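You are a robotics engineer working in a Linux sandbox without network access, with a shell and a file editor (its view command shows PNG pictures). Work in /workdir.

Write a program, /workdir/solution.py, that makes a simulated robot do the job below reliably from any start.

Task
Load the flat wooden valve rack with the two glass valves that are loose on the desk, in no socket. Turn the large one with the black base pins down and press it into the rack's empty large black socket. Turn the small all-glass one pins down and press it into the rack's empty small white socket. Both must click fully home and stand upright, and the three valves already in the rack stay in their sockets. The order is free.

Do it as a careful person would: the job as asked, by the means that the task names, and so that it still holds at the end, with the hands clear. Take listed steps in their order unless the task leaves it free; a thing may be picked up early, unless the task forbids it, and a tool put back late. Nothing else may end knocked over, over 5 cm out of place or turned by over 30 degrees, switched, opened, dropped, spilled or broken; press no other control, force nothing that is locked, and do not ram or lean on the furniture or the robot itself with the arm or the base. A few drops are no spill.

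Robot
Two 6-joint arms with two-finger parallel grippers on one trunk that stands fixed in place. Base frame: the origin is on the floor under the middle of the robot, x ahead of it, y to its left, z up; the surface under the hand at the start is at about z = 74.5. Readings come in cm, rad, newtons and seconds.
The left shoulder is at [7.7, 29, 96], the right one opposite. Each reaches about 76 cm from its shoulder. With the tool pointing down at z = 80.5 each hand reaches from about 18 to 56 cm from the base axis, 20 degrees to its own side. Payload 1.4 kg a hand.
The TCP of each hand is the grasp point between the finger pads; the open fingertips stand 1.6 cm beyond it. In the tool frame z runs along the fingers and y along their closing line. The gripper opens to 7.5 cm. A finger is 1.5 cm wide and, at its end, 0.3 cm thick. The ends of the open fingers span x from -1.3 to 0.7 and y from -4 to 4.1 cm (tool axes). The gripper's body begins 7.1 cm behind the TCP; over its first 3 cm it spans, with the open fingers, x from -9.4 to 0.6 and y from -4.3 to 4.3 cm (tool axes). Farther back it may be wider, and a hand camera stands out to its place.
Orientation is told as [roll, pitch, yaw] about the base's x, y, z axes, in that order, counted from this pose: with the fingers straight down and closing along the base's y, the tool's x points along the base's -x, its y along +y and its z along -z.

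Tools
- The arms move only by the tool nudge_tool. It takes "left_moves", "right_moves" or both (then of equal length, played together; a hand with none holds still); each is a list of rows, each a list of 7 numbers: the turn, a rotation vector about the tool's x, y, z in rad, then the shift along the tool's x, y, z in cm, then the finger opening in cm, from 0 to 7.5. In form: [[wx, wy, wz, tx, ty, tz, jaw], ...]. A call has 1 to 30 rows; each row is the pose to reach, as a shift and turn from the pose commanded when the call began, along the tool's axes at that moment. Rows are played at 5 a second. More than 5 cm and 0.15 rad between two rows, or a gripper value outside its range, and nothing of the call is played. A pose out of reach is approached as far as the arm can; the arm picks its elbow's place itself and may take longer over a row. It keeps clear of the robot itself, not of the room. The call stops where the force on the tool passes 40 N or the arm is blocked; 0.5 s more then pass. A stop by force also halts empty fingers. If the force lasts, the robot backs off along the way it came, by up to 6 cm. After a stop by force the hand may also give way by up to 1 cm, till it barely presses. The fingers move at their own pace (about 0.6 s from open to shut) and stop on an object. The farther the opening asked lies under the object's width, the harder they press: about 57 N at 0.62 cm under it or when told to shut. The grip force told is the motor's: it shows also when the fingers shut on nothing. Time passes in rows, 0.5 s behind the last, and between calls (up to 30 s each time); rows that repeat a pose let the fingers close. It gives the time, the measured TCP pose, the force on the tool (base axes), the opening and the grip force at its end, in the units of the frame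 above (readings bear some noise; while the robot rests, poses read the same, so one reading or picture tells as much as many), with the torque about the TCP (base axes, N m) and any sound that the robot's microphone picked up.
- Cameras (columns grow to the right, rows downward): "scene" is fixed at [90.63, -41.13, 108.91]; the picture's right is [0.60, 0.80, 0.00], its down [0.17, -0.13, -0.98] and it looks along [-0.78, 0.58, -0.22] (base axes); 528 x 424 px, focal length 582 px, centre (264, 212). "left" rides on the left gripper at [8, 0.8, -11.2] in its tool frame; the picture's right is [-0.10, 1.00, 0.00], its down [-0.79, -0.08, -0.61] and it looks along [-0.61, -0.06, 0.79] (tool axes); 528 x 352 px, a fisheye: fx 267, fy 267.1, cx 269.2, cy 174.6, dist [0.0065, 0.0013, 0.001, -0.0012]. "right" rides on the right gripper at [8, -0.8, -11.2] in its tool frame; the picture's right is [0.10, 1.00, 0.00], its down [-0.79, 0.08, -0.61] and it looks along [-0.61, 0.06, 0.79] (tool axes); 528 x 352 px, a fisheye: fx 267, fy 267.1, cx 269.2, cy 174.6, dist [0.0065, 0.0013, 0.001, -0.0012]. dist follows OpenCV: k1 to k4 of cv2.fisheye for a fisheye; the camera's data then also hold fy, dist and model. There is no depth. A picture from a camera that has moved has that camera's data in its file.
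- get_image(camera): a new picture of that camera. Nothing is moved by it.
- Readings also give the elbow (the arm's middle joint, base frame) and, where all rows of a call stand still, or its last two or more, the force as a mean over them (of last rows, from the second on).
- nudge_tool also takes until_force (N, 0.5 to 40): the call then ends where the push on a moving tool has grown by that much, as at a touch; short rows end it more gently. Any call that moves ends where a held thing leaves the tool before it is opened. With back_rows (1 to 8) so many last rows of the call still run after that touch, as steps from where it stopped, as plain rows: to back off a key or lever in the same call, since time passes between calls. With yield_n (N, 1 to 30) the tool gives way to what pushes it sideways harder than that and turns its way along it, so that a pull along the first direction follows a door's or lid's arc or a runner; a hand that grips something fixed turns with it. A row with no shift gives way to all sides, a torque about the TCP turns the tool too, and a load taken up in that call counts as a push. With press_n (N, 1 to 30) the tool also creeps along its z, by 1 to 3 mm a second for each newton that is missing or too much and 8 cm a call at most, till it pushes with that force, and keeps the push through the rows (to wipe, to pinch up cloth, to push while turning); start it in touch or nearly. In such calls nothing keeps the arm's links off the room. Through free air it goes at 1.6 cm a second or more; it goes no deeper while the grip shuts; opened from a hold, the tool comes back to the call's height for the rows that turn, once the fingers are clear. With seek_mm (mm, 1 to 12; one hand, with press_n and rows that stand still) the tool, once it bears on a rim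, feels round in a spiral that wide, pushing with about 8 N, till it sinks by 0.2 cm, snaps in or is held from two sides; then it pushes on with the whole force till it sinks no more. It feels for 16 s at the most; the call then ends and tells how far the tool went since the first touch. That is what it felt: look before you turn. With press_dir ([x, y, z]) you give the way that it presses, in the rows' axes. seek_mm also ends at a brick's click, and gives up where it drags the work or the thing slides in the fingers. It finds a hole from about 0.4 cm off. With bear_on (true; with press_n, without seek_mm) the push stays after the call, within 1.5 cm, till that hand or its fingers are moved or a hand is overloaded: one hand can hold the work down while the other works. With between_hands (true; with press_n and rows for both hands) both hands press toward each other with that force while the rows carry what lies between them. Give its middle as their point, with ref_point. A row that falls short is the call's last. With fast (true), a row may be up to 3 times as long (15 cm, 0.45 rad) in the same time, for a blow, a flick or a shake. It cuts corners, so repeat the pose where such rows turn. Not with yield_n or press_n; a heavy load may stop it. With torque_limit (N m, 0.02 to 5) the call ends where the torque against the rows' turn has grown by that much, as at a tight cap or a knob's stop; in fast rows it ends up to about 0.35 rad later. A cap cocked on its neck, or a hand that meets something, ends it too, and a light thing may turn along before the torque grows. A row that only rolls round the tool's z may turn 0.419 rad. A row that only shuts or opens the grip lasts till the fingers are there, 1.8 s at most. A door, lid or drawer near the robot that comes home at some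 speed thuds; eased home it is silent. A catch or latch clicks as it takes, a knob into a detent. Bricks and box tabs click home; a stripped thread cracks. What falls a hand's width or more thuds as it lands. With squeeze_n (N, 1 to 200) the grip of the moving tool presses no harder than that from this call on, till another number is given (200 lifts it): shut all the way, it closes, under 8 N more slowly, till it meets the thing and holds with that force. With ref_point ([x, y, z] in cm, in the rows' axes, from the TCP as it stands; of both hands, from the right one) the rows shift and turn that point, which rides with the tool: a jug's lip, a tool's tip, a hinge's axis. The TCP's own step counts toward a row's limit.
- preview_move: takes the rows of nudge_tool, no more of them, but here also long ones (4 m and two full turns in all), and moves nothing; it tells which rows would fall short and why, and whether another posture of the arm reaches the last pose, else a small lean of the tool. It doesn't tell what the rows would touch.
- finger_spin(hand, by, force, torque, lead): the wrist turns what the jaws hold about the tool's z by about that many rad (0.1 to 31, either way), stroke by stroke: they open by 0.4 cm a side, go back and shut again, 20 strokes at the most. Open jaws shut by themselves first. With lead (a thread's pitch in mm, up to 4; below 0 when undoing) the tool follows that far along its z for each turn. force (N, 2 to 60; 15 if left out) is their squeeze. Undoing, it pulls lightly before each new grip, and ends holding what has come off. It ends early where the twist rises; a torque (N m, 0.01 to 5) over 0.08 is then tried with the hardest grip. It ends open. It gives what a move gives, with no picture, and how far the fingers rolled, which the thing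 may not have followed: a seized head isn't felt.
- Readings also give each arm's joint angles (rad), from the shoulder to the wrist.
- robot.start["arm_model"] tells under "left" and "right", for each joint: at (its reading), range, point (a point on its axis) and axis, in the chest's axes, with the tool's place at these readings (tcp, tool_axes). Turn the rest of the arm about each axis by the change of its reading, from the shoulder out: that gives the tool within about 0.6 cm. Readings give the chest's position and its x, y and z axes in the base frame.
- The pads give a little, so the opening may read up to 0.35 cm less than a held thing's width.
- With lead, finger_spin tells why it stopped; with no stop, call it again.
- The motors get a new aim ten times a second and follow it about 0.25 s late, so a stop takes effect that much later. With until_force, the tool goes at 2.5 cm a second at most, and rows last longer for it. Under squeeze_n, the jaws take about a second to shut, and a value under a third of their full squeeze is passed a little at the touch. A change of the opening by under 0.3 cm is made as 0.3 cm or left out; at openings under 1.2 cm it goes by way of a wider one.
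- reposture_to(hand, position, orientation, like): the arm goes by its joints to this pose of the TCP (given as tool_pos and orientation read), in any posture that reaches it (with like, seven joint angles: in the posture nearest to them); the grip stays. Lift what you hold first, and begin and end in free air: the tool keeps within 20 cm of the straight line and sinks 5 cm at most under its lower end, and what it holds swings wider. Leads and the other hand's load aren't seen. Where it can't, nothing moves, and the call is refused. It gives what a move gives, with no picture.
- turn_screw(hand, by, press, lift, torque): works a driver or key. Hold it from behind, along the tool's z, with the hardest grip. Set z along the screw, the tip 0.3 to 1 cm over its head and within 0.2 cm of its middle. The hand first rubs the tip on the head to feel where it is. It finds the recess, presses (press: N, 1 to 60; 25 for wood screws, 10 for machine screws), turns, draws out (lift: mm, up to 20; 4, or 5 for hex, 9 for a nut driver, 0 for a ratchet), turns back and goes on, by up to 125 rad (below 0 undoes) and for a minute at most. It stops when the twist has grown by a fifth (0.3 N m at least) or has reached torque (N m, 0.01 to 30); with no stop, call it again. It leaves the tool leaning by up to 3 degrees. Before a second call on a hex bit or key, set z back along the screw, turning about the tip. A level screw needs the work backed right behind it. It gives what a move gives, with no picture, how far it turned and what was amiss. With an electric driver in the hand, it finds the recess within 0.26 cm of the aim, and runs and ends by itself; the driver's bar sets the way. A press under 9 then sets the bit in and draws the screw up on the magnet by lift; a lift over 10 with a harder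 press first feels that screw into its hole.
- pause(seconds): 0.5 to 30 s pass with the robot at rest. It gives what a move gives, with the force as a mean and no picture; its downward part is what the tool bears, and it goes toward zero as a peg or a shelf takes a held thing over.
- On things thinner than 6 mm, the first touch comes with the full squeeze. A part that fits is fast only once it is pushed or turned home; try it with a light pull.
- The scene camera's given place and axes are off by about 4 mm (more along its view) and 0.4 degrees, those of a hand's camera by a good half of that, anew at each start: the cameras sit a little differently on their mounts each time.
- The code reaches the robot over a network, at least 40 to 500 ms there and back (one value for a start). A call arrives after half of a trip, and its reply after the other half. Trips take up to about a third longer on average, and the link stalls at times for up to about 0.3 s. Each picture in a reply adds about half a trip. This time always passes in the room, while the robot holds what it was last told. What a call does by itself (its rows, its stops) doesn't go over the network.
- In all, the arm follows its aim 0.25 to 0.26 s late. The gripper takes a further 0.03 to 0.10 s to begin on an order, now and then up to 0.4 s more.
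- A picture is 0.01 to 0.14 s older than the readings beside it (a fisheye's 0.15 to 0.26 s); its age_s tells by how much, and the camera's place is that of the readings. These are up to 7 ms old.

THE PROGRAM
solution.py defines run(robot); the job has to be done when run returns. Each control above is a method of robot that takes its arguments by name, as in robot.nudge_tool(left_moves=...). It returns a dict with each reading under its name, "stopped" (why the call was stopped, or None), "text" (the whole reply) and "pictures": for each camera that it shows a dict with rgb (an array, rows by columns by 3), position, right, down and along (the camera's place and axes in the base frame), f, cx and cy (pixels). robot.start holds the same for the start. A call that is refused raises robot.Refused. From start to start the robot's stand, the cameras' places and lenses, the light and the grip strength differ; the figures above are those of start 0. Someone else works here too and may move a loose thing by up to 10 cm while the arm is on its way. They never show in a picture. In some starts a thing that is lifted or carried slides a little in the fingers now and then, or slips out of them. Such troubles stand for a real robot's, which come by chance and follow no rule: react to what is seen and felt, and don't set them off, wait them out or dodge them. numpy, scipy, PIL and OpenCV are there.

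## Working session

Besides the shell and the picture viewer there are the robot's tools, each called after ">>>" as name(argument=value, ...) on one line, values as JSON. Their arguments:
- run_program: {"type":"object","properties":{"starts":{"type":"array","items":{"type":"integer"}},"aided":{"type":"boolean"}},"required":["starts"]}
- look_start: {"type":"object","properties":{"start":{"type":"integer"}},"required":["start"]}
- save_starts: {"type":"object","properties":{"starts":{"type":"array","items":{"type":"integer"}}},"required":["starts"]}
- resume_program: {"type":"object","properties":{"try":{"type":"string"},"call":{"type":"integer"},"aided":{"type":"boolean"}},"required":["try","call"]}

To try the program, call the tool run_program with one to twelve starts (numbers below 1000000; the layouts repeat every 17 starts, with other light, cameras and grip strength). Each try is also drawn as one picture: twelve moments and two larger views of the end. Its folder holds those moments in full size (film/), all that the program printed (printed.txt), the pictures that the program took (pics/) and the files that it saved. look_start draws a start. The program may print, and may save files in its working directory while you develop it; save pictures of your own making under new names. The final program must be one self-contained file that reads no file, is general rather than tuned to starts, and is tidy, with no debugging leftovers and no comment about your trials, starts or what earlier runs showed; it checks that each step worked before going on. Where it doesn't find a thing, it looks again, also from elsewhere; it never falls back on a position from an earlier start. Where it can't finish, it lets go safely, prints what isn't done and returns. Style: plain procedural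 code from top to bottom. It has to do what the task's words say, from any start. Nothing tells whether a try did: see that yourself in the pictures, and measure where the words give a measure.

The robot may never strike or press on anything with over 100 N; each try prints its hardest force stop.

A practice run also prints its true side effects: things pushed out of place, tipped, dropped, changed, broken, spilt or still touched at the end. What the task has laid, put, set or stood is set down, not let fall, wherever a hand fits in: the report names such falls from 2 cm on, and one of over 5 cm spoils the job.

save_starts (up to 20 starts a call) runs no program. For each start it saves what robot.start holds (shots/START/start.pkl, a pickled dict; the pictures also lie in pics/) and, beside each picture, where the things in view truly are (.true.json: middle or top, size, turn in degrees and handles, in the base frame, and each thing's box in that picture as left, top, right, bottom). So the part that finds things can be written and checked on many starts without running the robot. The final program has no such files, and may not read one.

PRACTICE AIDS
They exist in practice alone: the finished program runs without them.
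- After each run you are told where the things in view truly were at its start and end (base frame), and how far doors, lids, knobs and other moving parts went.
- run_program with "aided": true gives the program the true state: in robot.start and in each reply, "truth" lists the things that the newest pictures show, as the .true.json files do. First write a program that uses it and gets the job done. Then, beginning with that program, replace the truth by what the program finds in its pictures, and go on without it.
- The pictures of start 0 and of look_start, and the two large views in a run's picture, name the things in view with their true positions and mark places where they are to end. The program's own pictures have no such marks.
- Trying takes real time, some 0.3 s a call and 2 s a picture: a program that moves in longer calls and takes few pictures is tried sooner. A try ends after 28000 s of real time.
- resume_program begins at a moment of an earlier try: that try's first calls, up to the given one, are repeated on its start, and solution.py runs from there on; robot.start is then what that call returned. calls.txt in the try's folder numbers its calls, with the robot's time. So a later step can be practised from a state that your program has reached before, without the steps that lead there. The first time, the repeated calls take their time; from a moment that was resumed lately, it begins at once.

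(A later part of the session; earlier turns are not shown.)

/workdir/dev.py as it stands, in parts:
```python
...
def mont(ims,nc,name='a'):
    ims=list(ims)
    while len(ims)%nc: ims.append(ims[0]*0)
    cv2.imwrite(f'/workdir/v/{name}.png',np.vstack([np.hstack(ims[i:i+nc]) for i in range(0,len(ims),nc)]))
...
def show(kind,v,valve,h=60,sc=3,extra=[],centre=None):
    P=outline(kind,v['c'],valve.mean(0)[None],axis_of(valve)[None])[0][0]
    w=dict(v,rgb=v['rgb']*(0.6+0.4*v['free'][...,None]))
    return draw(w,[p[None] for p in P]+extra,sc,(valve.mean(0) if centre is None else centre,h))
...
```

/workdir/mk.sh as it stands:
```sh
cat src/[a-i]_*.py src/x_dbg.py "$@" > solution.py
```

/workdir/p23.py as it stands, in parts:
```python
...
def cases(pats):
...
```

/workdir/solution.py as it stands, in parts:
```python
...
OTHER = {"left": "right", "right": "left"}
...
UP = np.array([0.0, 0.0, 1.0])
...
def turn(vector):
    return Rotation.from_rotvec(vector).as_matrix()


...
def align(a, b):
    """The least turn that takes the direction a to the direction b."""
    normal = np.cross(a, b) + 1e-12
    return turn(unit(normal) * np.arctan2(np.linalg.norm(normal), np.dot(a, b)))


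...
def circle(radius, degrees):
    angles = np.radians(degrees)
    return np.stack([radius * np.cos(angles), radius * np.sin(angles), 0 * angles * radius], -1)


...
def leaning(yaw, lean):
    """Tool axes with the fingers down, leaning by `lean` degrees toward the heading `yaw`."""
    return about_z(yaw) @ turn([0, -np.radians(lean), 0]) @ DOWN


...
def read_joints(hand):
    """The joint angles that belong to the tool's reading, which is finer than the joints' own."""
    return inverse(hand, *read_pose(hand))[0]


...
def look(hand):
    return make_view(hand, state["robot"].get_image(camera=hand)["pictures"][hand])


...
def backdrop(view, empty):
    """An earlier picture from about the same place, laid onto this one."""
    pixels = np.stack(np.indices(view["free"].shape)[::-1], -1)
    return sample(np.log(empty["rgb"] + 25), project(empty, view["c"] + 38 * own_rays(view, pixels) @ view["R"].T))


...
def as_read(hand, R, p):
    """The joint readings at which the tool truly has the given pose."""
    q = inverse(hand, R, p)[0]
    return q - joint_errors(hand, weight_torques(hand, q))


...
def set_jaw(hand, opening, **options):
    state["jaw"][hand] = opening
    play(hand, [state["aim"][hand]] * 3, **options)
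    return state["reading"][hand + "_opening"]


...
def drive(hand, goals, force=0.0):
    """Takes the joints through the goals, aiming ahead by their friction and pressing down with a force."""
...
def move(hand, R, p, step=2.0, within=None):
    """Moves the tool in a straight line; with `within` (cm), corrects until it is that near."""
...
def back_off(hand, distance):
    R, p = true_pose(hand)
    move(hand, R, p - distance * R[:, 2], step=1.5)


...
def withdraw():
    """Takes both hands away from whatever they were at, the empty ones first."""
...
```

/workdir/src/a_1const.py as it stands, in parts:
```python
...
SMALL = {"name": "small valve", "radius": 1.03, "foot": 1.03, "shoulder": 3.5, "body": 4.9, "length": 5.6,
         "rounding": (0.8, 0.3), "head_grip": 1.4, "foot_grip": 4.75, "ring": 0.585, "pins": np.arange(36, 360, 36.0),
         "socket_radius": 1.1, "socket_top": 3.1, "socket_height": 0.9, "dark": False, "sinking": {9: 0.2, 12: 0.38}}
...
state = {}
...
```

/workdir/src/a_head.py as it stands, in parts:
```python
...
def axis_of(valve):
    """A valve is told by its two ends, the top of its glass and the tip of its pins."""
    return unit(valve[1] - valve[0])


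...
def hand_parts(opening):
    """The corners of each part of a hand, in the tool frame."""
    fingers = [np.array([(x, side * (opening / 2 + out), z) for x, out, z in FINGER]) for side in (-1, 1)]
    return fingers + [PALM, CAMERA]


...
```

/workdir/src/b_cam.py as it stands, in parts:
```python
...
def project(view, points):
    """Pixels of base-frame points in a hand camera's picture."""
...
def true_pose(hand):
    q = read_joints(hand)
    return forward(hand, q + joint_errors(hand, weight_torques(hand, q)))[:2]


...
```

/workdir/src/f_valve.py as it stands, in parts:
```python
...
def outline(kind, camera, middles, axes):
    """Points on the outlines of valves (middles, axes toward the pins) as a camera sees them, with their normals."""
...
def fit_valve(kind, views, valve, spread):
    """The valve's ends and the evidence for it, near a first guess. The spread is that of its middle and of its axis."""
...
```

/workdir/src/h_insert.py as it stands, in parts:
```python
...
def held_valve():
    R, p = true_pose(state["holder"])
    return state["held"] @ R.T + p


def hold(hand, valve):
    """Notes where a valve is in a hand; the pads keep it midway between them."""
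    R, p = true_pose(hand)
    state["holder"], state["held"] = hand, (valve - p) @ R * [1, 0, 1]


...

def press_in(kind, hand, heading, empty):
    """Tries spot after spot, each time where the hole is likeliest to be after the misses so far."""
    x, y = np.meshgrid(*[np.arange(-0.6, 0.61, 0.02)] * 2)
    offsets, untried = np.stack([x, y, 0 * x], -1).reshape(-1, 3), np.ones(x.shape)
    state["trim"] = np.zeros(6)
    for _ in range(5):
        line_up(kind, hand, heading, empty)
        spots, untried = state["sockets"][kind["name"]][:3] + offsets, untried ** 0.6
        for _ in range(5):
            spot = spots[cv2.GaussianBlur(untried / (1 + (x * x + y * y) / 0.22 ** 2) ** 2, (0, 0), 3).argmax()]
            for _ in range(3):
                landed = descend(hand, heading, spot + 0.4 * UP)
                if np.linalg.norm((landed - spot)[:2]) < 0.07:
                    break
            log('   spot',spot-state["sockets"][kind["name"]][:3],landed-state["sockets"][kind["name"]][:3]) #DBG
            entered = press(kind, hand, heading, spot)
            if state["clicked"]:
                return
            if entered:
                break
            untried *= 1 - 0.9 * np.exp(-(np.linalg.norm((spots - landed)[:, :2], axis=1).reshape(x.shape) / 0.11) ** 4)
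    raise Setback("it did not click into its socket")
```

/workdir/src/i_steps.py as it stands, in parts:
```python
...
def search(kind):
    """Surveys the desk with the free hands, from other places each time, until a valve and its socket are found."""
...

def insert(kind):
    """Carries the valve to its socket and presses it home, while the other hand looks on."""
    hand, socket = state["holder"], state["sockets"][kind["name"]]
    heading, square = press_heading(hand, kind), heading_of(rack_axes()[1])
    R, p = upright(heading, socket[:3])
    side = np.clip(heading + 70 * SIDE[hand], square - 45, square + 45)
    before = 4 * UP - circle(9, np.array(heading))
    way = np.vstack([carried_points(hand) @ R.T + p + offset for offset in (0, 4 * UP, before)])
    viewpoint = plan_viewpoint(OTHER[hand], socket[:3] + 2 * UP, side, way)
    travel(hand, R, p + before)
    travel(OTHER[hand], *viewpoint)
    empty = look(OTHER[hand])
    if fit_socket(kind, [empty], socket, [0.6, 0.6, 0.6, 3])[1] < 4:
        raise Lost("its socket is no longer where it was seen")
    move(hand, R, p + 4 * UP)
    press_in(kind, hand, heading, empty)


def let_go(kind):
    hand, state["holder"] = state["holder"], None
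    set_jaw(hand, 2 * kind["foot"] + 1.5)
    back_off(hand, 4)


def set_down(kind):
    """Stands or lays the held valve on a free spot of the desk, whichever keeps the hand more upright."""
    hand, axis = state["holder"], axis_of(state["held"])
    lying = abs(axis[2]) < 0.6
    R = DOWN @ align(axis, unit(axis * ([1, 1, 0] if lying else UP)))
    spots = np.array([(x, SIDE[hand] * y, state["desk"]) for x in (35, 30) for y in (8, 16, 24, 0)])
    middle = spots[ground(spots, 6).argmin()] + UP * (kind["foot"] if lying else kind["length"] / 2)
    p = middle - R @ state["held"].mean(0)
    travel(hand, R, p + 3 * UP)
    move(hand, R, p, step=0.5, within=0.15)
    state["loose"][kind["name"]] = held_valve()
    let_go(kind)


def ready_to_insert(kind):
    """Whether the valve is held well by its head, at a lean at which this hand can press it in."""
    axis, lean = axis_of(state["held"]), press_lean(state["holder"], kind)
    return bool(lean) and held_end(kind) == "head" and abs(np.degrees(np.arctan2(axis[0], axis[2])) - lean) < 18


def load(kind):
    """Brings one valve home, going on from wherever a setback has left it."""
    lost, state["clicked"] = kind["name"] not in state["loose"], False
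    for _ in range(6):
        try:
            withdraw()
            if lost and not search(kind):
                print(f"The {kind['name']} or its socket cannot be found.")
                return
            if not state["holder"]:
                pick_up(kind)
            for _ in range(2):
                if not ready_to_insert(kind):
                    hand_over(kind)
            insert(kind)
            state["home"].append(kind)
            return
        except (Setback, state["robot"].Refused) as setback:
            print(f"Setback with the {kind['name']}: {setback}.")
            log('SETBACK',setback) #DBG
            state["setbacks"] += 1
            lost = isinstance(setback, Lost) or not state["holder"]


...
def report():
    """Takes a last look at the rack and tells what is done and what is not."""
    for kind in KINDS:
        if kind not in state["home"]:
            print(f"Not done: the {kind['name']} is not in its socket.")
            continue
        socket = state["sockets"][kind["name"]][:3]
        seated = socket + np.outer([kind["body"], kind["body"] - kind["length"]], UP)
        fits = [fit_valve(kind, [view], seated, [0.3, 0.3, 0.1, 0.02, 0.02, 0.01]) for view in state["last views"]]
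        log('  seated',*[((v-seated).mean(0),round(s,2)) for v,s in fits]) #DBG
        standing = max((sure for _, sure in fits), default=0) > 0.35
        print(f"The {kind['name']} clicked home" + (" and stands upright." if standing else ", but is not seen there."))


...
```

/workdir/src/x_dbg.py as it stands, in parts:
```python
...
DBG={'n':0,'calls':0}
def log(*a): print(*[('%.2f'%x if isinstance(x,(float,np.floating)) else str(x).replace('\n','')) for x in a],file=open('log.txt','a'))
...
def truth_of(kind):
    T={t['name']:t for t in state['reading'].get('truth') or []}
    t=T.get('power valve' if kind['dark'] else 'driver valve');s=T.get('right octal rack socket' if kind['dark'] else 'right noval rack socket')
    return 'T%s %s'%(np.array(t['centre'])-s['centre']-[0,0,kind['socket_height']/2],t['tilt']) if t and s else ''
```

View /workdir/v/a.png

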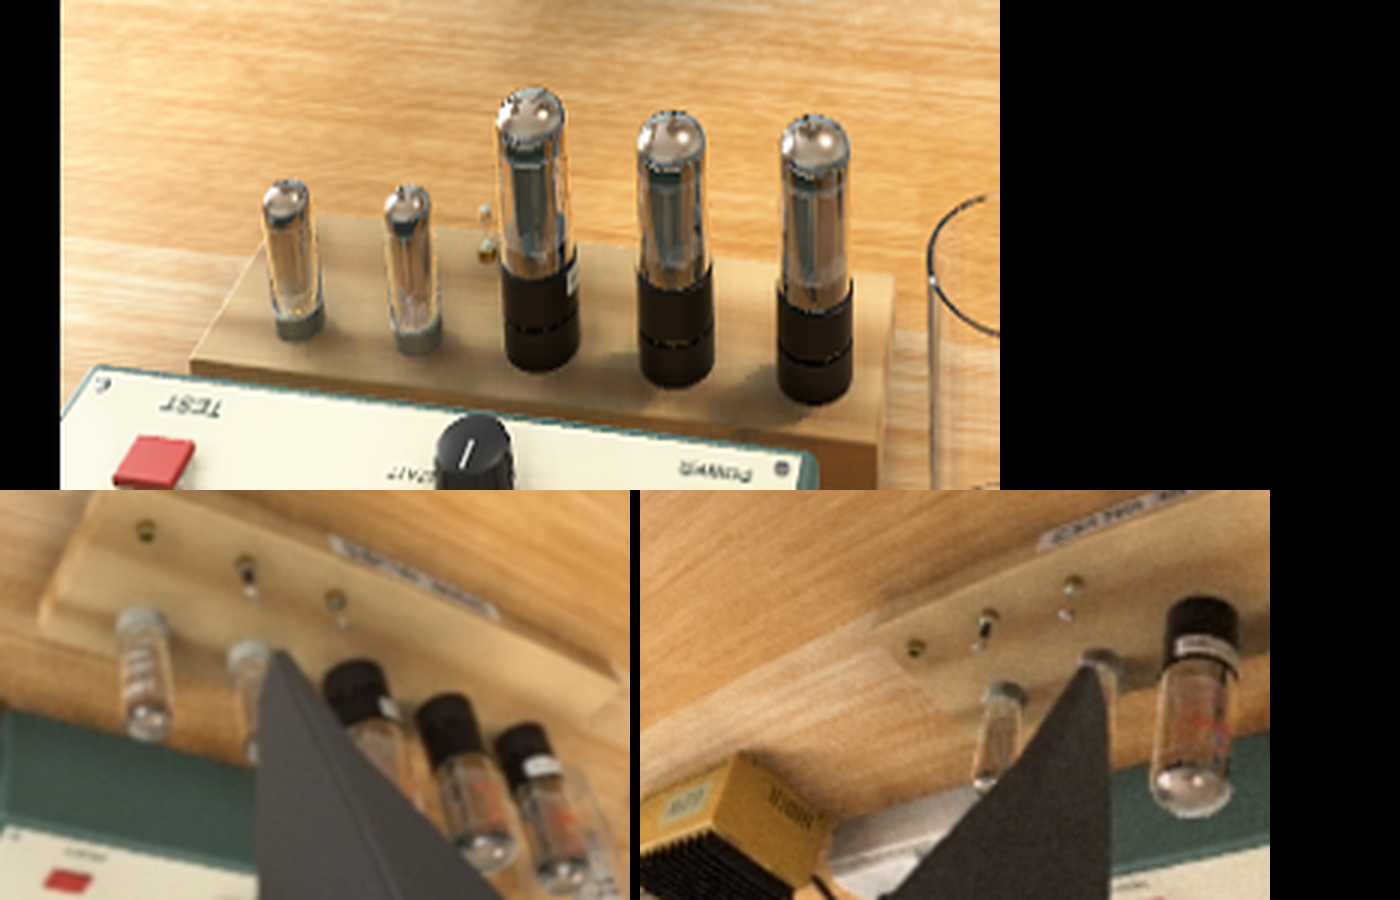

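```bash
cd /workdir; for d in runs/029_start*; do echo $d; python - <<EOF
import pickle,glob
fs=sorted(glob.glob('$d/s*_run.pkl'))
seen={}
for f in fs:
    for t in pickle.load(open(f,'rb'))['truth'] or []:
        if t['name'] in('power valve','driver valve','spare preamp valve','right noval rack socket'): seen[t['name']]=(t['centre'],t['tilt'])
print(seen)
EOF
done; grep -A14 "press 18" runs/029_start11/log.txt | tail -22 | cut -c1-200
```

```text
runs/029_start10
{}
runs/029_start11
{}
runs/029_start12
{}
runs/029_start13
{}
runs/029_start3
{}
runs/029_start9
{}
    press 18 [-0.29  0.03 -0.9 ] 1.00 T[0.4  0.2  2.25] 10
#149 r t=315 [54.06 -0.83 80.53] F [-4.7, -2.6, 11.0] j 1.95  ([53.9, -0.8, 79.8], 10)
#150 r t=317 [54.13 -0.78 80.77] F [-0.1, -0.3, 2.2] j 1.95  ([53.9, -0.8, 79.8], 10)
#151 r t=318 [54.17 -0.78 80.88] F [-5.7, -3.4, -0.3] j 1.95  ([53.9, -0.8, 79.8], 10)
#152 r t=319 [54.21 -0.81 80.91] F [1.4, 0.9, -1.1] j 3.54  ([53.9, -0.9, 79.8], 9)
#153 r t=321 [52.68 -1.88 84.16] F [5.8, 3.9, 0.1] j 3.54  ([53.9, -0.9, 79.8], 9)
#154 l t=323 [41.12  8.18 91.04] F [3.0, -2.9, -0.7] j 7.50  ([53.9, -0.9, 79.8], 9)
#155 l t=327 [ 29.85  36.11 100.09] F [0.9, 0.7, -1.1] j 7.50  ([53.9, -0.9, 79.8], 9)
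#156 r t=329 [50.47 -3.33 89.33] F [4.8, 4.5, -0.3] j 3.54  ([53.9, -0.9, 79.8], 9)
#157 r t=333 [ 30.01 -35.98 100.17] F [2.3, 0.9, 1.6] j 7.50 
```

```bash
cd /workdir; cat > p24.py <<'EOF'
import sys,glob,re
for r in sys.argv[1:]:
  for d in sorted(glob.glob(f'runs/{r}_start*')):
    L=open(d+'/log.txt').read().split('\n');out=[]
    for i,l in enumerate(L):
        if 'snap' in l:
            tl=[]
            for m in L[i-12:i+14]:
                k=re.search(r'\(\[([^\]]*)\], (\d+)\)',m)
                if m.startswith('#') and k: tl.append(k.group(2)+('*' if m is l else ''))
            out.append(' '.join(tl))
    print(d[5:],' | '.join(out))
EOF
python p24.py 027 028 029 030; grep -n "" runs/029_start11/log.txt | sed -n '/lined/,$p' | tail -42 | head -30 | cut -c1-220
```

```text
027_start0 1 1 1 1 1 0* 0 0 0 0 0 0 0 0 | 1 1 1 1 1 1* 1 0 0 0 0 0 0 0
027_start1 2 2 2 0* 0 0 0 0 0 0 0 0 | 6 6 6 7 6 6* 6 6 6 6 6 6 6
027_start2 1 1 1 1 1 1 0* 0 0 0 0 0 0 0 0 | 3 3 3 3 3 3* 3 3 3 2 2 2 2
028_start3 2 1 1 1 1 1 0* 0 0 0 0 0 0 0 0
028_start4 2 2 2 2 2 2 2 0* 0 0 0 0 0 0 0 0 | 0 0 0 0 0 0* 0 0 0 0 0 0 0
028_start5 4 4 4 0* 0 0 0 0 0 0 0 0 | 3 3 3 3 3 3* 3 3 3 3 3 3 3
028_start6 2 2 2 2 0* 0 0 0 0 0 0 0 0 | 0 0 0 0 1 1* 1 1 1 0 0 0 0 0
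028_start7 1 1 1 1 1 0* 0 0 0 0 0 0 0 0 | 3 2 2 2 2 2* 2 2 2 2 2 2 2
028_start8 1 1 1 1 1 1 0* 0 0 0 0 0 0 0 0 | 1 1 1 1 1 1* 1 1 1 1 1 1 1
029_start10 0 1 0 1 0* 0 0 0 0 0 180 180 180 180 180 180 | 2 2 3 3 3 2 2* 2 2 2 2 2 2 2 2
029_start11 4 4 4 4 4 3 3 1* 1 1 1 0 0 180 180 180 180 180 180 | 10 10 10 10 10 10* 10 10 10 9 9 9 9 9
029_start12 3 3 3 3 2 0* 0 0 0 0 0 180 180 180 180 180 180 | 1 1 1 1 2 1* 1 1 1 1 1 1 1 1
029_start13 2 2 2 2 2 2 0* 0 0 0 0 0 180 180 180 180 180 180 | 1 1 1 1 1 1* 0 0 1 1 1 1 1 1
029_start3 6 4 4 4 5 0* 0 0 0 0 0 180 180 180 180 180 180 | 3 3 3 3 3 3* 3 3 3 3 3 3 3 3 3
029_start9 1 1 1 1 1 1 0* 0 0 0 0 0 180 180 180 180 180 180 | 5 6 6 6 6 6* 6 6 6 5 5 5 5 5 5
030_start14 
030_start15 1 0 1 0 0 1 0* 0 0 0 0 0 0 0 0 0 180 180
030_start16 1 1 1 1 1 1* 1 1 1 1 1 1 1 1 1 1
172:#130 l t=272 [32.4  -1.24 93.52] F [2.2, -2.2, -2.3] j 4.05  ([34.8, -9.0, 90.3], 111)
173:#131 l t=277 [29.86 35.88 99.99] F [0.5, -1.7, -1.3] j 7.50  ([34.8, -9.0, 90.3], 111)
174:#132 r t=284 [45.23 -6.05 85.57] F [-1.9, -0.6, 1.3] j 1.95  ([45.3, -6.1, 84.7], 5)
175:#133 l t=288 [45.1   4.98 87.98] F [1.3, -0.2, 2.2] j 7.50  ([45.3, -6.1, 84.7], 5)
176:#134 look 38 left insert
177:#135 r t=290 [53.   -1.25 85.73] F [-6.7, -5.1, -0.4] j 1.95  ([53.0, -1.3, 84.7], 5)
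178:#136 r t=294 [53.01 -1.42 84.87] F [-0.7, 0.1, 2.0] j 1.95  ([52.9, -1.3, 83.9], 5)
179:    descend [-0.03 -0.17  0.06] trim [ 0.15  0.26 -0.31  0.04  0.1   0.18]
180:#137 look 39 right line_up
181:#138 look 40 left line_up
182:  anchors [ 0.08 -0.03 -0.13  2.72] 8.95 [-0.14 -0.14 -0.24  1.17] 7.97
183:  lined [[ 0.53  0.15 -0.72] [ 0.29  0.14 -0.59]] [2.41 1.36] 0.44 mid [-0.76 -0.37  6.34] T[-0.6  -0.3   6.35] 5
184:#139 r t=297 [53.73 -1.04 84.1 ] F [-0.2, -0.5, 1.2] j 1.95  ([53.5, -1.0, 83.1], 8)
185:    descend [-0.11 -0.02 -0.19] trim [ 0.11 -0.08 -0.02 -0.28  0.04 -0.08]
186:#140 look 41 right line_up
187:#141 look 42 left line_up
188:  anchors [ 0.12  0.09 -0.05  0.75] 9.10 [-0.23 -0.26 -0.21 70.58] 7.88
189:  lined [[ 0.16  0.01 -0.08] [-0.06  0.01  0.04]] [1.71 1.31] 0.41 mid [-0.27 -0.12  5.66] T[0.   0.   5.55] 8
190:#142 r t=301 [54.04 -0.87 81.76] F [-0.4, 1.0, 1.6] j 1.95  ([53.8, -0.9, 80.7], 10)
191:    descend [0.04 0.03 0.14] trim [ 0.04  0.41 -0.72  0.36 -0.13 -0.04]
192:   spot [0. 0. 0.] [0.04 0.03 0.54]
193:#143 r t=303 [54.21 -0.81 81.31] F [-2.2, -0.3, 4.9] j 1.95  ([54.0, -0.8, 80.4], 10)
194:    touch [0.19 0.1  0.09]
195:#144 r t=306 [54.13 -0.8  81.14] F [-3.8, -2.0, 5.2] j 1.95  ([54.0, -0.8, 80.3], 10)
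196:    press 5 [ 0.11  0.1  -0.07] 0.17 T[0.5  0.2  2.75] 10
197:#145 r t=308 [54.06 -0.81 80.98] F [-5.8, -2.9, 8.9] j 1.95  ([54.0, -0.8, 80.2], 10)
198:    press 9 [ 0.03  0.09 -0.23] 0.32 T[0.5  0.2  2.65] 10
199:#146 r t=310 [53.99 -0.86 80.78] F [-2.9, -2.9, 12.6] j 1.95  ([53.9, -0.8, 80.1], 10)
200:    press 12 [-0.06  0.04 -0.43] 0.53 T[0.4  0.2  2.55] 10
201:#147 r t=312 [53.89 -0.85 80.62] F [-4.3, -1.4, 16.3] j 1.95  ([53.9, -0.8, 80.0], 10)
```

```bash
cd /workdir; cat dev.py p23.py; cat sm.sh lg.sh; ls runs/029_start11/*.pkl | tail -8; python -c "
import pickle
d=pickle.load(open('runs/029_start11/s041_right_line_up.pkl','rb'))
print([t for t in d['truth'] if 'driver' in t['name']])"
```

```text
import sys,pickle,glob,time,os
exec(''.join(open('/workdir/src/'+f).read() for f in sorted(os.listdir('/workdir/src')) if f[1]=='_' and f[0] in 'abcdefghi' and f.endswith('.py')),globals())
np.set_printoptions(precision=2,suppress=True,linewidth=170)
def init(run):
    st=pickle.load(open(run+'/start.pkl','rb'))
    state.update(model=st['arm_model'],chest=np.array([0,0,96.0]),errors={h:np.zeros(18) for h in HANDS},desk=DESK_HEIGHT,reading=st,sockets={},loose={},holder=None)
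    return st
def loadv(f):
    d=pickle.load(open(f,'rb'));state['reading']=d['read'];v=make_view(d['cam'],d);v['truth']={t['name']:t for t in d['truth'] or []};v['file']=f
    return v
def draw(v,curves,sc=1.5,box=None):
    im=cv2.resize(v['rgb'][:,:,::-1].astype(np.uint8),None,fx=sc,fy=sc,interpolation=cv2.INTER_CUBIC)
    for P in curves:
        uv=np.round(((project(v,P)+.5)*sc-.5)*8).astype(np.int32)
        if len(uv)==1: cv2.circle(im,tuple(uv[0]),8,(0,0,255),-1,cv2.LINE_AA,3)
        else: cv2.polylines(im,[uv],False,(0,255,0),1,cv2.LINE_AA,3)
    if box is not None:
        u,h=project(v,box[0]),box[1];M=np.array([[1,0,-(u[0]-h)*sc],[0,1,-(u[1]-h)*sc]]).round()
        im=cv2.warpAffine(im,M,(round(2*h*sc),round(2*h*sc)))
    return im
def truth_curves(v):
    a=np.linspace(0,2*np.pi,30);out=[]
    for n,t in v['truth'].items():
        if n=='valve rack':
            x,y,_=t['centre'];C=np.array([[x-4.5,y-15,76.7],[x+4.5,y-15,76.7],[x+4.5,y+15,76.7],[x-4.5,y+15,76.7],[x-4.5,y-15,76.7]])
            out+=[np.linspace(C[i],C[i+1],20) for i in range(4)]
        elif ('valve' in n or 'socket' in n) and 'size' in t and 'tester' not in n:
            out+=[np.c_[t['centre'][0]+t['size'][0]/2*np.cos(a),t['centre'][1]+t['size'][0]/2*np.sin(a),z+0*a] for z in t['foot_top_z']]
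    return out
def mont(ims,nc,name='a'):
    ims=list(ims)
    while len(ims)%nc: ims.append(ims[0]*0)
    cv2.imwrite(f'/workdir/v/{name}.png',np.vstack([np.hstack(ims[i:i+nc]) for i in range(0,len(ims),nc)]))
def log(*a): print(*a)
def loadm(run):
    f=open(run+'/moves.pkl','rb');out=[]
    while True:
        try: out.append(pickle.load(f))
        except EOFError: return out
def jac(h,q):
    R,p,P,A=forward(h,q);return np.vstack([np.cross(A,p-P).T/100,A.T])
def L(run,n):
    f=glob.glob('runs/%s*/s%03d*'%(run,n))[0];d=pickle.load(open(f,'rb'))
    if 'model' not in state: init(os.path.dirname(f))
    state.update(d['state']);return loadv(f)
def show(kind,v,valve,h=60,sc=3,extra=[],centre=None):
    P=outline(kind,v['c'],valve.mean(0)[None],axis_of(valve)[None])[0][0]
    w=dict(v,rgb=v['rgb']*(0.6+0.4*v['free'][...,None]))
    return draw(w,[p[None] for p in P]+extra,sc,(valve.mean(0) if centre is None else centre,h))
def sock_curves(kind,s):
    return [s[:3]+circle(kind['socket_radius'],np.arange(0,361,10.))]+[p[None] for p in s[:3]+circle(kind['ring'],s[3]+kind['pins'])]
def lineup(run,n,k):
    own,side=L(run,n),L(run,n+1);socket=state['sockets'][k['name']]
    s,sc=fit_socket(k,[own],socket,[.4,.4,.15,3]);s2,sc2=fit_socket(k,[side],s,[.6,.6,.6,3]);ray=unit(s2[:3]-side['c']);side['c']=side['c']+np.cross(ray,np.cross(s[:3]-s2[:3],ray))
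    R,p=true_pose(own['hand']);views=[dict(v,R=R.T@v['R'],c=(v['c']-p)@R) for v in(own,side)]
    held,sure=fit_valve(k,views,state['held']*[1,0,1],[0.35, 0.12, 0.35, 0.05, 0.004, 0.05]);V=held@R.T+p
    t=own['truth'].get('power valve' if k is LARGE else 'driver valve');T=own['truth']['right octal rack socket' if k is LARGE else 'right noval rack socket']
    info=(n,'%.1f %.1f'%(sc,sc2),'err',V.mean(0)-s[:3]-(np.array(t['centre'])-T['centre']-[0,0,k['socket_height']/2]),'tilt %.1f'%np.degrees(np.arccos(-axis_of(V)[2])),t['tilt'],'%.2f'%sure)
    return views,held,info,(own,side,V,s)
from dev import *
def LD(d,n):
    f=glob.glob(d+'/s%03d*'%n)[0];x=pickle.load(open(f,'rb'))
    if 'model' not in state: init(d)
    state.update(x['state']);return loadv(f)
def cases(pats):
  for d in sorted(sum([glob.glob('runs/%s*'%p) for p in pats],[])):
    N=sorted(int(os.path.basename(f)[1:4]) for f in glob.glob(d+'/s*line_up*'))[::2]
    for n in N:
        if n-2 not in N: continue
        m=max(int(os.path.basename(f)[1:4]) for f in glob.glob(d+'/s*_insert.pkl') if int(os.path.basename(f)[1:4])<n)
        state.clear();e=LD(d,m);own=LD(d,n);side=LD(d,n+1);k=state['kind']
        h=state['holder'];state['holder']=None;old=free_pixels(side);state['holder']=h
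        s,sc=fit_socket(k,[own],state['sockets'][k['name']],[.4,.4,.15,3]);s2,sc2=fit_socket(k,[dict(side)],s,[.6,.6,.6,3]);ray=unit(s2[:3]-side['c'])
        side.update(backdrop=backdrop(side,e),c=side['c']+np.cross(ray,np.cross(s[:3]-s2[:3],ray)))
        t=own['truth'].get('power valve' if k is LARGE or k['dark'] else 'driver valve');T=own['truth']['right octal rack socket' if k['dark'] else 'right noval rack socket']
        yield d,n,k,own,side,old,s,np.array(t['centre'])-T['centre']-[0,0,k['socket_height']/2],t['tilt']
if __name__=='__main__':
  res={}
  for d,n,k,own,side,old,s,tc,tt in cases(sys.argv[1:]):
    R,p=true_pose(own['hand']);out=[]
    for name,sv in(('mask',dict(side,free=old)),('sight',add_sight(k,dict(side)))):
        views=[dict(v,R=R.T@v['R'],c=(v['c']-p)@R) for v in(own,sv)]
        held,sure=fit_valve(k,views,state['held']*[1,0,1],[0.35, 0.12, 0.35, 0.05, 0.004, 0.05]);V=held@R.T+p
        e=np.r_[V.mean(0)-s[:3]-tc,np.degrees(np.arccos(-axis_of(V)[2]))-tt];res.setdefault((k['name'],name),[]).append(e)
        out+=[e[:3],np.degrees(axis_of(V))[:2].round(1)]
    print(d[5:],n,k['name'][0],*out,tt)
  for key,v in res.items(): print(key,np.mean(v,0),np.std(v,0))
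for d in runs/$1*; do echo "== $d $(grep -c 'touch' $d/log.txt) pecks, $(grep -c lined $d/log.txt) lineups, snaps $(grep -c snap $d/log.txt)"; grep -E "SETBACK|FAR|seated|thud|stopped" $d/log.txt | sed 's/  */ /g' | cut -c1-170 | head -${2:-6}; done
cat runs/$1*/log.txt | sed -e "s/stops so far: [0-9]*//; s/stopped in row/STOP/; s/the commanded pose is now the measured one//; s/  */ /g" | cut -c1-${3:-150} | tail -n ${2:-40}
runs/029_start11/s036_right_reach_for.pkl
runs/029_start11/s037_right_reach_for.pkl
runs/029_start11/s038_left_insert.pkl
runs/029_start11/s039_right_line_up.pkl
runs/029_start11/s040_left_line_up.pkl
runs/029_start11/s041_right_line_up.pkl
runs/029_start11/s042_left_line_up.pkl
runs/029_start11/start.pkl
[{'name': 'driver valve', 'centre': [53.5, -1.0, 83.1], 'size': [2.1, 2.1, 5.6], 'yaw': 154.0, 'tilt': 8, 'foot_top_z': [80.1, 86.1]}]
```

```bash
cd /workdir; cat > p25.py <<'EOF'
from p23 import *
def add_sight(kind,view):
    hand=view['hand'];(R, p), valve = true_pose(OTHER[hand]), held_valve()
    fingers = [part @ R.T + p for part in hand_parts(2 * kind["radius"])[:2]]
    nearer = min(fingers, key=lambda part: np.linalg.norm(part.mean(0) - view["c"]))
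    hull = cv2.convexHull(project(view, nearer).astype(np.float32))
    pixels = project(view, outline(kind, view["c"], valve.mean(0)[None], axis_of(valve)[None])[0][0])
    view["sight"] = np.array([cv2.pointPolygonTest(hull, tuple(pixel), True) < -2 for pixel in pixels]);return view
if __name__=='__main__':
  ims=[]
  for d,n,k,own,side,old,s,tc,tt in cases(sys.argv[1:]):
    if k['dark']: continue
    k=SMALL
    R,p=true_pose(own['hand']);sv=add_sight(k,dict(side))
    views=[dict(v,R=R.T@v['R'],c=(v['c']-p)@R) for v in(own,sv)]
    held,sure=fit_valve(k,views,state['held']*[1,0,1],[0.35, 0.12, 0.35, 0.05, 0.004, 0.05]);V=held@R.T+p
    print(d[5:],n,V.mean(0)-s[:3]-tc,np.degrees(axis_of(V))[:2].round(1),tt,'%.2f'%sure)
    if tt>=3: ims+=[show(k,own,V,55,3),show(k,side,V,55,3)]
  mont(ims[:12],4)
EOF
python p25.py 027 028 029
```

```text
Traceback (most recent call last):
  File "/workdir/p25.py", line 11, in <module>
    for d,n,k,own,side,old,s,tc,tt in cases(sys.argv[1:]):
                                      ~~~~~^^^^^^^^^^^^^^
  File "/workdir/p23.py", line 11, in cases
    m=max(int(os.path.basename(f)[1:4]) for f in glob.glob(d+'/s*_insert.pkl') if int(os.path.basename(f)[1:4])<n)
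ValueError: max() iterable argument is empty
```

```bash
cd /workdir; python p25.py 028 029 030_start15 030_start16
```

```text
028_start3 39 [-0.36 -0.16  0.17] [-1.8 -0.5] 5 0.46
028_start3 41 [-0.04  0.01 -0.11] [-3.2 -1.4] 5 0.49
028_start4 43 [ 0.06  0.02 -0.15] [-0.1  0.1] 1 0.54
028_start5 35 [-0.01 -0.01 -0.05] [-1.7 -1.2] 2 0.51
028_start6 35 [-0.02  0.   -0.15] [-2.8 -1.3] 2 0.53
028_start7 51 [-0.06 -0.01 -0.13] [ 0.5 -0.3] 3 0.56
028_start8 35 [ 0.05 -0.01 -0.08] [-2.8 -1.5] 1 0.55
029_start10 41 [-0.02  0.03 -0.14] [-1.1  0.5] 2 0.53
029_start11 41 [-0.02  0.05 -0.1 ] [-6.9 -3.9] 8 0.46
029_start12 41 [-0.09 -0.04 -0.08] [ 0.8 -0.5] 1 0.50
029_start13 41 [-0.    0.13 -0.06] [-2.5  1.2] 2 0.58
029_start13 43 [-0.07  0.08 -0.  ] [-0.4  0.1] 1 0.57
029_start3 41 [-0.08 -0.07 -0.12] [1.3 0.8] 3 0.55
029_start9 51 [-0.1  -0.07 -0.07] [-2.5 -1.3] 7 0.47
030_start15 83 [-0.09 -0.01 -0.64] [-0.6  0.2] 176 0.46
030_start15 85 [-0.14  0.   -0.63] [-1.7  2. ] 175 0.49
030_start15 87 [-0.17  0.01 -0.56] [-1.6  0.9] 176 0.52
030_start15 89 [-0.13  0.01 -0.66] [-2.4  1.3] 176 0.50
030_start15 91 [-0.12  0.05 -0.67] [-2.  1.] 177 0.51
030_start15 93 [-0.1  -0.03 -0.66] [-0.6 -0.1] 177 0.49
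030_start15 95 [-0.11  0.   -0.6 ] [-1.5  1.1] 177 0.54
030_start15 97 [-0.13 -0.01 -0.68] [-3.1  1.9] 175 0.51
030_start15 99 [-0.11  0.01 -0.64] [-2.6  1.7] 176 0.49
030_start15 104 [-0.13 -0.08 -0.65] [-2.6  1.3] 175 0.52
030_start15 106 [-0.15 -0.04 -0.29] [-0.3  0.3] 176 0.54
030_start15 108 [-0.09  0.04 -0.79] [-1.9  0.9] 177 0.41
030_start15 110 [-0.11 -0.04 -0.74] [-2.5  0.9] 176 0.47
030_start15 112 [-0.16  0.02 -0.64] [-3.   2.1] 176 0.44
030_start15 114 [-0.1  -0.01 -0.69] [-3.8  2.1] 175 0.49
030_start15 116 [-0.16 -0.03 -0.77] [-2.3  1.3] 176 0.49
030_start15 118 [-0.15 -0.   -0.55] [-1.9  1.4] 176 0.52
030_start15 120 [-0.22  0.01 -0.68] [-2.8  1.8] 175 0.48
030_start15 125 [-0.15 -0.07 -0.58] [-2.1  1.3] 176 0.52
030_start15 127 [-0.16 -0.02 -0.73] [-2.4  1.1] 176 0.48
030_start15 129 [-0.18 -0.05 -0.61] [-1.9  1.2] 176 0.49
030_start15 131 [-0.09  0.04 -0.69] [-2.3  1.2] 177 0.44
030_start15 133 [-0.06  0.07 -0.75] [-0.4  0.5] 179 0.52
030_start15 135 [-0.08  0.05 -0.67] [-2.1  0.9] 178 0.51
030_start15 137 [-0.11 -0.03 -0.74] [-1.1  0.6] 177 0.53
030_start15 139 [-0.16  0.1  -0.72] [-2.   1.5] 176 0.48
030_start15 141 [-0.12  0.07 -0.78] [-0.6  0.6] 179 0.52
030_start16 152 [-0.06  0.02  0.02] [ 0.9 -0.4] 2 0.58
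```

```bash
cd /workdir; cp -r src src_old5; python - <<'EOF'
import re
s=open('src/h_insert.py').read()
s=s.rstrip()+'''


def let_go(kind):
    hand, state["holder"] = state["holder"], None
    set_jaw(hand, 2 * kind["foot"] + 1.5)
    back_off(hand, 4)


def seated(kind):
    """The ends of a valve that stands fully home and upright."""
    return state["sockets"][kind["name"]][:3] + np.outer([kind["body"], kind["body"] - kind["length"]], UP)


def lean_of(valve):
    return np.degrees(np.arccos(-axis_of(valve)[2]))


def straighten(kind, hand, empty):
    """Lets go of the valve in its socket and measures its lean; as long as it leans, takes it and turns it upright."""
    for attempt in range(4):
        R, p = true_pose(hand)
        let_go(kind)
        own, side = look(hand), look(OTHER[hand])
        side["backdrop"] = backdrop(side, empty)
        valve, sure = fit_valve(kind, [own, side], seated(kind), [0.4, 0.4, 0.3, 0.08, 0.08, 0.01])
        log('  stands',(valve-seated(kind)).mean(0),np.degrees(axis_of(valve))[:2],lean_of(valve),sure,truth_of(kind)) #DBG
        if lean_of(valve) < 2.5 or sure < 0.35 or attempt == 3:
            return
        move(hand, R, p, step=1.0, within=0.08)
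        set_jaw(hand, 0)
        hold(hand, valve)
        righting, pivot = align(axis_of(valve), -UP), valve[1] + 0.4 * UP
        goal, extra = as_read(hand, righting @ R, pivot + righting @ (p - pivot)), np.zeros(6)
        for _ in range(4):
            drive(hand, [goal + extra], 3)
            extra += np.clip(goal - read_joints(hand), -0.01, 0.01)
            log('    right',true_pose(hand)[1]-(pivot + righting @ (p - pivot)),truth_of(kind)) #DBG
        drive(hand, [read_joints(hand)])


'''
open('src/h_insert.py','w').write(s)
s=open('src/i_steps.py').read()
s=s.replace('''    press_in(kind, hand, heading, empty)


def let_go(kind):
    hand, state["holder"] = state["holder"], None
    set_jaw(hand, 2 * kind["foot"] + 1.5)
    back_off(hand, 4)
''','''    press_in(kind, hand, heading, empty)
    state["home"].append(kind)
    straighten(kind, hand, empty)
''')
s=s.replace('''    for _ in range(6):
        try:
            withdraw()
''','''    for _ in range(6):
        if kind in state["home"]:
            return
        try:
            withdraw()
''').replace('''            insert(kind)
            state["home"].append(kind)
            return
''','''            insert(kind)
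''')
s=s.replace('''        socket = state["sockets"][kind["name"]][:3]
        seated = socket + np.outer([kind["body"], kind["body"] - kind["length"]], UP)
        fits = [fit_valve(kind, [view], seated,''','''        fits = [fit_valve(kind, [view], seated(kind),''').replace("(v-seated)","(v-seated(kind))")
open('src/i_steps.py','w').write(s)
EOF
cat > y_tilt.py <<'EOF'

_load=load
def load(kind):
    if kind is SMALL: _load(kind)
def upright(heading, tip):
    a=abs(state['robot'].start['left_tool_pos'][0])*1000
    T=turn(circle(np.radians(7),np.array(a%360)))
    R = T@leaning(heading, 0) @ align(axis_of(state["held"]), UP)
    return R, tip - R @ state["held"][1]
EOF
sh mk.sh y_tilt.py; python -m py_compile solution.py
```

```text
(no output)
```

>>> run_program(starts=[0,1,2], aided=true)

```text
start 0: the program ran to its end; ended at 404 s after 171 calls; force stops 0; side effects: none; picture: runs/032_start0/film.png
truly, at the start (base frame, cm): right octal rack socket middle [53.0, 5.0, 77.5], turned -90.0 degrees; right noval rack socket middle [53.5, -6.0, 77.1], turned -90.0 degrees; power valve middle [38.0, 2.0, 79.2], turned -90.0 degrees; driver valve middle [38.0, -12.0, 77.3], turned -90.0 degrees; spare rectifier valve middle [53.0, 11.0, 81.5], turned -90.0 degrees; spare power valve middle [53.0, 17.0, 81.7], turned -90.0 degrees; glass fuse middle [48.7, 1.0, 77.9], turned -90.0 degrees; blackened fuse middle [48.7, -3.5, 77.9], turned -90.0 degrees; valve rack middle [51.5, 5.0, 75.6], turned -90.0 degrees; spare preamp valve middle [53.5, -0.5, 79.8], turned -90.0 degrees; glass beaker middle [58.0, 25.5, 80.0], turned -90.0 degrees; valve type knob middle [66.1, 7.0, 82.9], turned to -0.0 degrees (shut -50.0, open 100.0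); dummy load middle [55.7, -34.0, 78.1], turned -90.0 degrees; lid middle [62.5, 36.0, 85.3], turned -80.0 degrees; speaker plug middle [47.8, -42.0, 75.2], turned -177.0 degrees; amplifier plug middle [65.5, -22.8, 79.3], turned -90.0 degrees
truly, at the end (base frame, cm): right octal rack socket middle [53.0, 5.0, 77.5], turned -90.0 degrees; right noval rack socket middle [53.5, -6.0, 77.1], turned -90.0 degrees; spare power valve middle [53.0, 17.0, 81.7], turned -90.0 degrees; spare rectifier valve middle [53.0, 11.0, 81.5], turned -90.0 degrees; power valve middle [38.0, 2.0, 79.2], turned -90.0 degrees; driver valve middle [53.6, -6.0, 79.8], turned 165.0 degrees; blackened fuse middle [48.7, -3.5, 77.9], turned -90.0 degrees; glass fuse middle [48.7, 1.0, 77.9], turned -90.0 degrees; valve rack middle [51.5, 5.0, 75.6], turned -90.0 degrees; spare preamp valve middle [53.5, -0.5, 79.8], turned -90.0 degrees; glass beaker middle [58.0, 25.5, 80.0], turned -90.0 degrees; valve tester switch middle [66.4, 15.0, 82.3], turned to -12.0 degrees (shut -12.0, open 12.0); valve type knob middle [66.1, 7.0, 82.9], turned to -0.0 degrees (shut -50.0, open 100.0); dummy load middle [55.7, -34.0, 78.1], turned -90.0 degrees; amplifier plug middle [65.5, -22.8, 79.3], turned -90.0 degrees; bench outlet switch middle [65.9, -15.0, 78.4], turned to -12.0 degrees (shut -12.0, open 12.0)
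truly, parts that move: valve type knob turns from -50 (shut) to 100 (open) degrees: -0 at the start, -0 to -0 on the way, -0 at the end; test button slides from 0 (shut) to 2 (open) mm: -0 at the start, -0 to -0 on the way, -0 at the end; valve tester switch turns from -12 (shut) to 12 (open) degrees: -12 at the start, -12 to -12 on the way, -12 at the end; bench outlet switch turns from -12 (shut) to 12 (open) degrees: -12 at the start, -12 to -12 on the way, -12 at the end
Not done: the large valve is not in its socket.
The small valve clicked home and stands upright.

start 1: the program ran to its end; ended at 256 s after 110 calls; force stops 0; side effects: none; picture: runs/032_start1/film.png
truly, at the start (base frame, cm): right octal rack socket middle [53.0, 15.0, 77.5], turned -90.0 degrees; right noval rack socket middle [53.5, 4.0, 77.1], turned -90.0 degrees; power valve middle [38.0, 12.0, 79.2], turned -90.0 degrees; driver valve middle [38.0, -2.0, 77.3], turned -90.0 degrees; spare rectifier valve middle [53.0, 21.0, 81.5], turned -90.0 degrees; spare power valve middle [53.0, 27.0, 81.7], turned -90.0 degrees; spare preamp valve middle [53.5, 9.5, 79.8], turned -90.0 degrees; valve rack middle [51.5, 15.0, 75.6], turned -90.0 degrees; dummy load middle [55.8, -24.0, 78.1], turned -90.0 degrees; speaker plug middle [47.8, -32.0, 75.2], turned -177.0 degrees; amplifier plug middle [65.5, -12.8, 79.3], turned -90.0 degrees; glass beaker middle [58.0, 35.5, 80.0], turned -90.0 degrees; bench outlet switch middle [65.9, -5.0, 78.4], turned to -12.0 degrees (shut -12.0, open 12.0); valve type knob middle [66.1, 17.0, 82.9], turned to -0.0 degrees (shut -50.0, open 100.0); valve tester switch middle [66.4, 25.0, 82.3], turned to -12.0 degrees (shut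 -12.0, open 12.0); test button middle [66.7, 5.5, 82.2], slid to -0.0 (shut 0.0, open 0.2)
truly, at the end (base frame, cm): right octal rack socket middle [53.0, 15.0, 77.5], turned -90.0 degrees; right noval rack socket middle [53.5, 4.0, 77.1], turned -90.0 degrees; spare rectifier valve middle [53.0, 21.0, 81.5], turned -90.0 degrees; spare power valve middle [53.0, 27.0, 81.7], turned -90.0 degrees; power valve middle [38.0, 12.0, 79.2], turned -90.0 degrees; driver valve middle [53.6, 3.9, 79.8], turned 25.0 degrees; valve rack middle [51.5, 15.0, 75.6], turned -90.0 degrees; spare preamp valve middle [53.5, 9.5, 79.8], turned -90.0 degrees; glass beaker middle [58.0, 35.5, 80.0], turned -90.0 degrees; valve tester switch middle [66.4, 25.0, 82.3], turned to -12.0 degrees (shut -12.0, open 12.0); valve type knob middle [66.1, 17.0, 82.9], turned to -0.0 degrees (shut -50.0, open 100.0); dummy load middle [55.8, -24.0, 78.1], turned -90.0 degrees; amplifier plug middle [65.5, -12.8, 79.3], turned -90.0 degrees; bench outlet switch middle [65.9, -5.0, 78.4], turned to -12.0 degrees (shut -12.0, open 12.0); test button middle [66.7, 5.5, 82.2], slid to -0.0 (shut 0.0, open 0.2); lid middle [62.5, 46.0, 85.3], turned -80.0 degrees
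truly, parts that move: bench outlet switch turns from -12 (shut) to 12 (open) degrees: -12 at the start, -12 to -12 on the way, -12 at the end; valve type knob turns from -50 (shut) to 100 (open) degrees: -0 at the start, -0 to -0 on the way, -0 at the end; valve tester switch turns from -12 (shut) to 12 (open) degrees: -12 at the start, -12 to -12 on the way, -12 at the end; test button slides from 0 (shut) to 2 (open) mm: -0 at the start, -0 to -0 on the way, -0 at the end
Not done: the large valve is not in its socket.
The small valve clicked home and stands upright.

start 2: the program ran to its end; ended at 236 s after 106 calls; force stops 0; side effects: none; picture: runs/032_start2/film.png
truly, at the start (base frame, cm): right octal rack socket middle [53.0, 10.0, 77.5], turned -90.0 degrees; right noval rack socket middle [53.5, -1.0, 77.1], turned -90.0 degrees; power valve middle [38.0, 7.0, 79.2], turned -90.0 degrees; driver valve middle [38.0, -7.0, 77.3], turned -90.0 degrees; spare rectifier valve middle [53.0, 16.0, 81.5], turned -90.0 degrees; spare power valve middle [53.0, 22.0, 81.7], turned -90.0 degrees; blackened fuse middle [48.7, 1.5, 77.9], turned -90.0 degrees; spare preamp valve middle [53.5, 4.5, 79.8], turned -90.0 degrees; valve rack middle [51.5, 10.0, 75.6], turned -90.0 degrees; glass beaker middle [58.0, 30.5, 80.0], turned -90.0 degrees; valve type knob middle [66.1, 12.0, 82.9], turned to -0.0 degrees (shut -50.0, open 100.0); valve tester switch middle [66.4, 20.0, 82.3], turned to -12.0 degrees (shut -12.0, open 12.0); test button middle [66.7, 0.5, 82.2], slid to -0.0 (shut 0.0, open 0.2); dummy load middle [55.7, -29.0, 78.1], turned -90.0 degrees
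truly, at the end (base frame, cm): right octal rack socket middle [53.0, 10.0, 77.5], turned -90.0 degrees; right noval rack socket middle [53.5, -1.0, 77.1], turned -90.0 degrees; spare power valve middle [53.0, 22.0, 81.7], turned -90.0 degrees; spare rectifier valve middle [53.0, 16.0, 81.5], turned -90.0 degrees; power valve middle [38.0, 7.0, 79.2], turned -90.0 degrees; driver valve middle [53.7, -1.0, 79.8], turned -169.0 degrees; blackened fuse middle [48.7, 1.5, 77.9], turned -90.0 degrees; valve rack middle [51.5, 10.0, 75.6], turned -90.0 degrees; spare preamp valve middle [53.5, 4.5, 79.8], turned -90.0 degrees; glass beaker middle [58.0, 30.5, 80.0], turned -90.0 degrees; valve tester switch middle [66.4, 20.0, 82.3], turned to -12.0 degrees (shut -12.0, open 12.0); valve type knob middle [66.1, 12.0, 82.9], turned to -0.0 degrees (shut -50.0, open 100.0); dummy load middle [55.7, -29.0, 78.1], turned -90.0 degrees; amplifier plug middle [65.5, -17.8, 79.3], turned -90.0 degrees; bench outlet switch middle [65.9, -10.0, 78.4], turned to -12.0 degrees (shut -12.0, open 12.0); test button middle [66.7, 0.5, 82.2], slid to -0.0 (shut 0.0, open 0.2)
truly, parts that move: valve type knob turns from -50 (shut) to 100 (open) degrees: -0 at the start, -0 to -0 on the way, -0 at the end; valve tester switch turns from -12 (shut) to 12 (open) degrees: -12 at the start, -12 to -12 on the way, -12 at the end; test button slides from 0 (shut) to 2 (open) mm: -0 at the start, -0 to -0 on the way, -0 at the end; bench outlet switch turns from -12 (shut) to 12 (open) degrees: -12 at the start, -12 to -12 on the way, -12 at the end
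Not done: the large valve is not in its socket.
The small valve clicked home and stands upright.
```

```bash
cd /workdir; sh sm.sh 032; for d in runs/032*; do echo $d; sed -n '/snap/,$p' $d/log.txt | grep -E "stands|right \[|press" | sed 's/  */ /g' | cut -c1-130; done
```

```text
== runs/032_start0 8 pecks, 4 lineups, snaps 1
 seated (array([-0.02, 0.25, -0.08]), np.float64(0.53)) (array([-0.39, -0.05, -0.01]), np.float64(0.6))
== runs/032_start1 1 pecks, 2 lineups, snaps 1
 seated (array([0.22, 0.01, 0.03]), np.float64(0.54)) (array([ 0.14, 0.02, -0. ]), np.float64(0.58))
== runs/032_start2 1 pecks, 2 lineups, snaps 1
 seated (array([ 0.2, 0.3, -0. ]), np.float64(0.39)) (array([ 0.33, -0.09, 0.06]), np.float64(0.59))
runs/032_start0
 press 18 [-0.35 0.1 -1.17] 0.98 T[0.3 0.1 2.25] 8
 stands [0.22 0. 0.23] [-4.18 -1.07] 4.31 0.58 T[0.3 0.1 2.25] 8
 right [ 0.03 0.14 -0.03] T[0.2 0. 2.25] 4
 right [ 0. 0.12 -0.02] T[0.1 0. 2.25] 3
 right [-0.02 0.15 -0.04] T[0.1 0. 2.25] 3
 right [ 0.05 -0.06 -0.02] T[0.1 0. 2.25] 3
 stands [-0.01 -0.06 0.1 ] [-1.29 -0.78] 1.51 0.53 T[0.1 0. 2.25] 3
runs/032_start1
 press 18 [-0.51 0.19 -1.16] 0.98 T[0.1 0.3 2.25] 8
 stands [-0.08 0.38 0.32] [ 0.12 -8.07] 8.10 0.47 T[0.1 0.3 2.25] 7
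 right [-0.1 -0.09 -0.11] T[0.1 0. 2.25] 3
 right [-0.09 -0.09 -0.1 ] T[0.1 0. 2.25] 3
 right [ 0.04 0.08 -0.09] T[0.1 0. 2.25] 3
 right [-0.03 -0.11 -0.03] T[ 0.1 -0.1 2.25] 3
 stands [-0.11 -0.13 0.36] [-0.02 0.26] 0.26 0.48 T[ 0.1 -0.1 2.25] 3
runs/032_start2
 press 15 [-0.44 -0.19 -1.2 ] 1.09 T[-0.2 -0.3 2.25] 8
 stands [-0.15 -0.32 0.17] [8.67 6.31] 10.78 0.57 T[-0.2 -0.2 2.25] 7
 right [-0.08 0.1 -0.11] T[0.2 0. 2.25] 4
 right [-0.05 0.1 -0.05] T[0.2 0. 2.25] 4
 right [ 0.03 -0.11 -0.05] T[0.2 0. 2.25] 4
 right [-0.1 0.12 -0.09] T[0.2 0. 2.25] 4
 stands [0.18 0.09 0.18] [-0.86 0.16] 0.87 0.52 T[0.2 0. 2.25] 4
```

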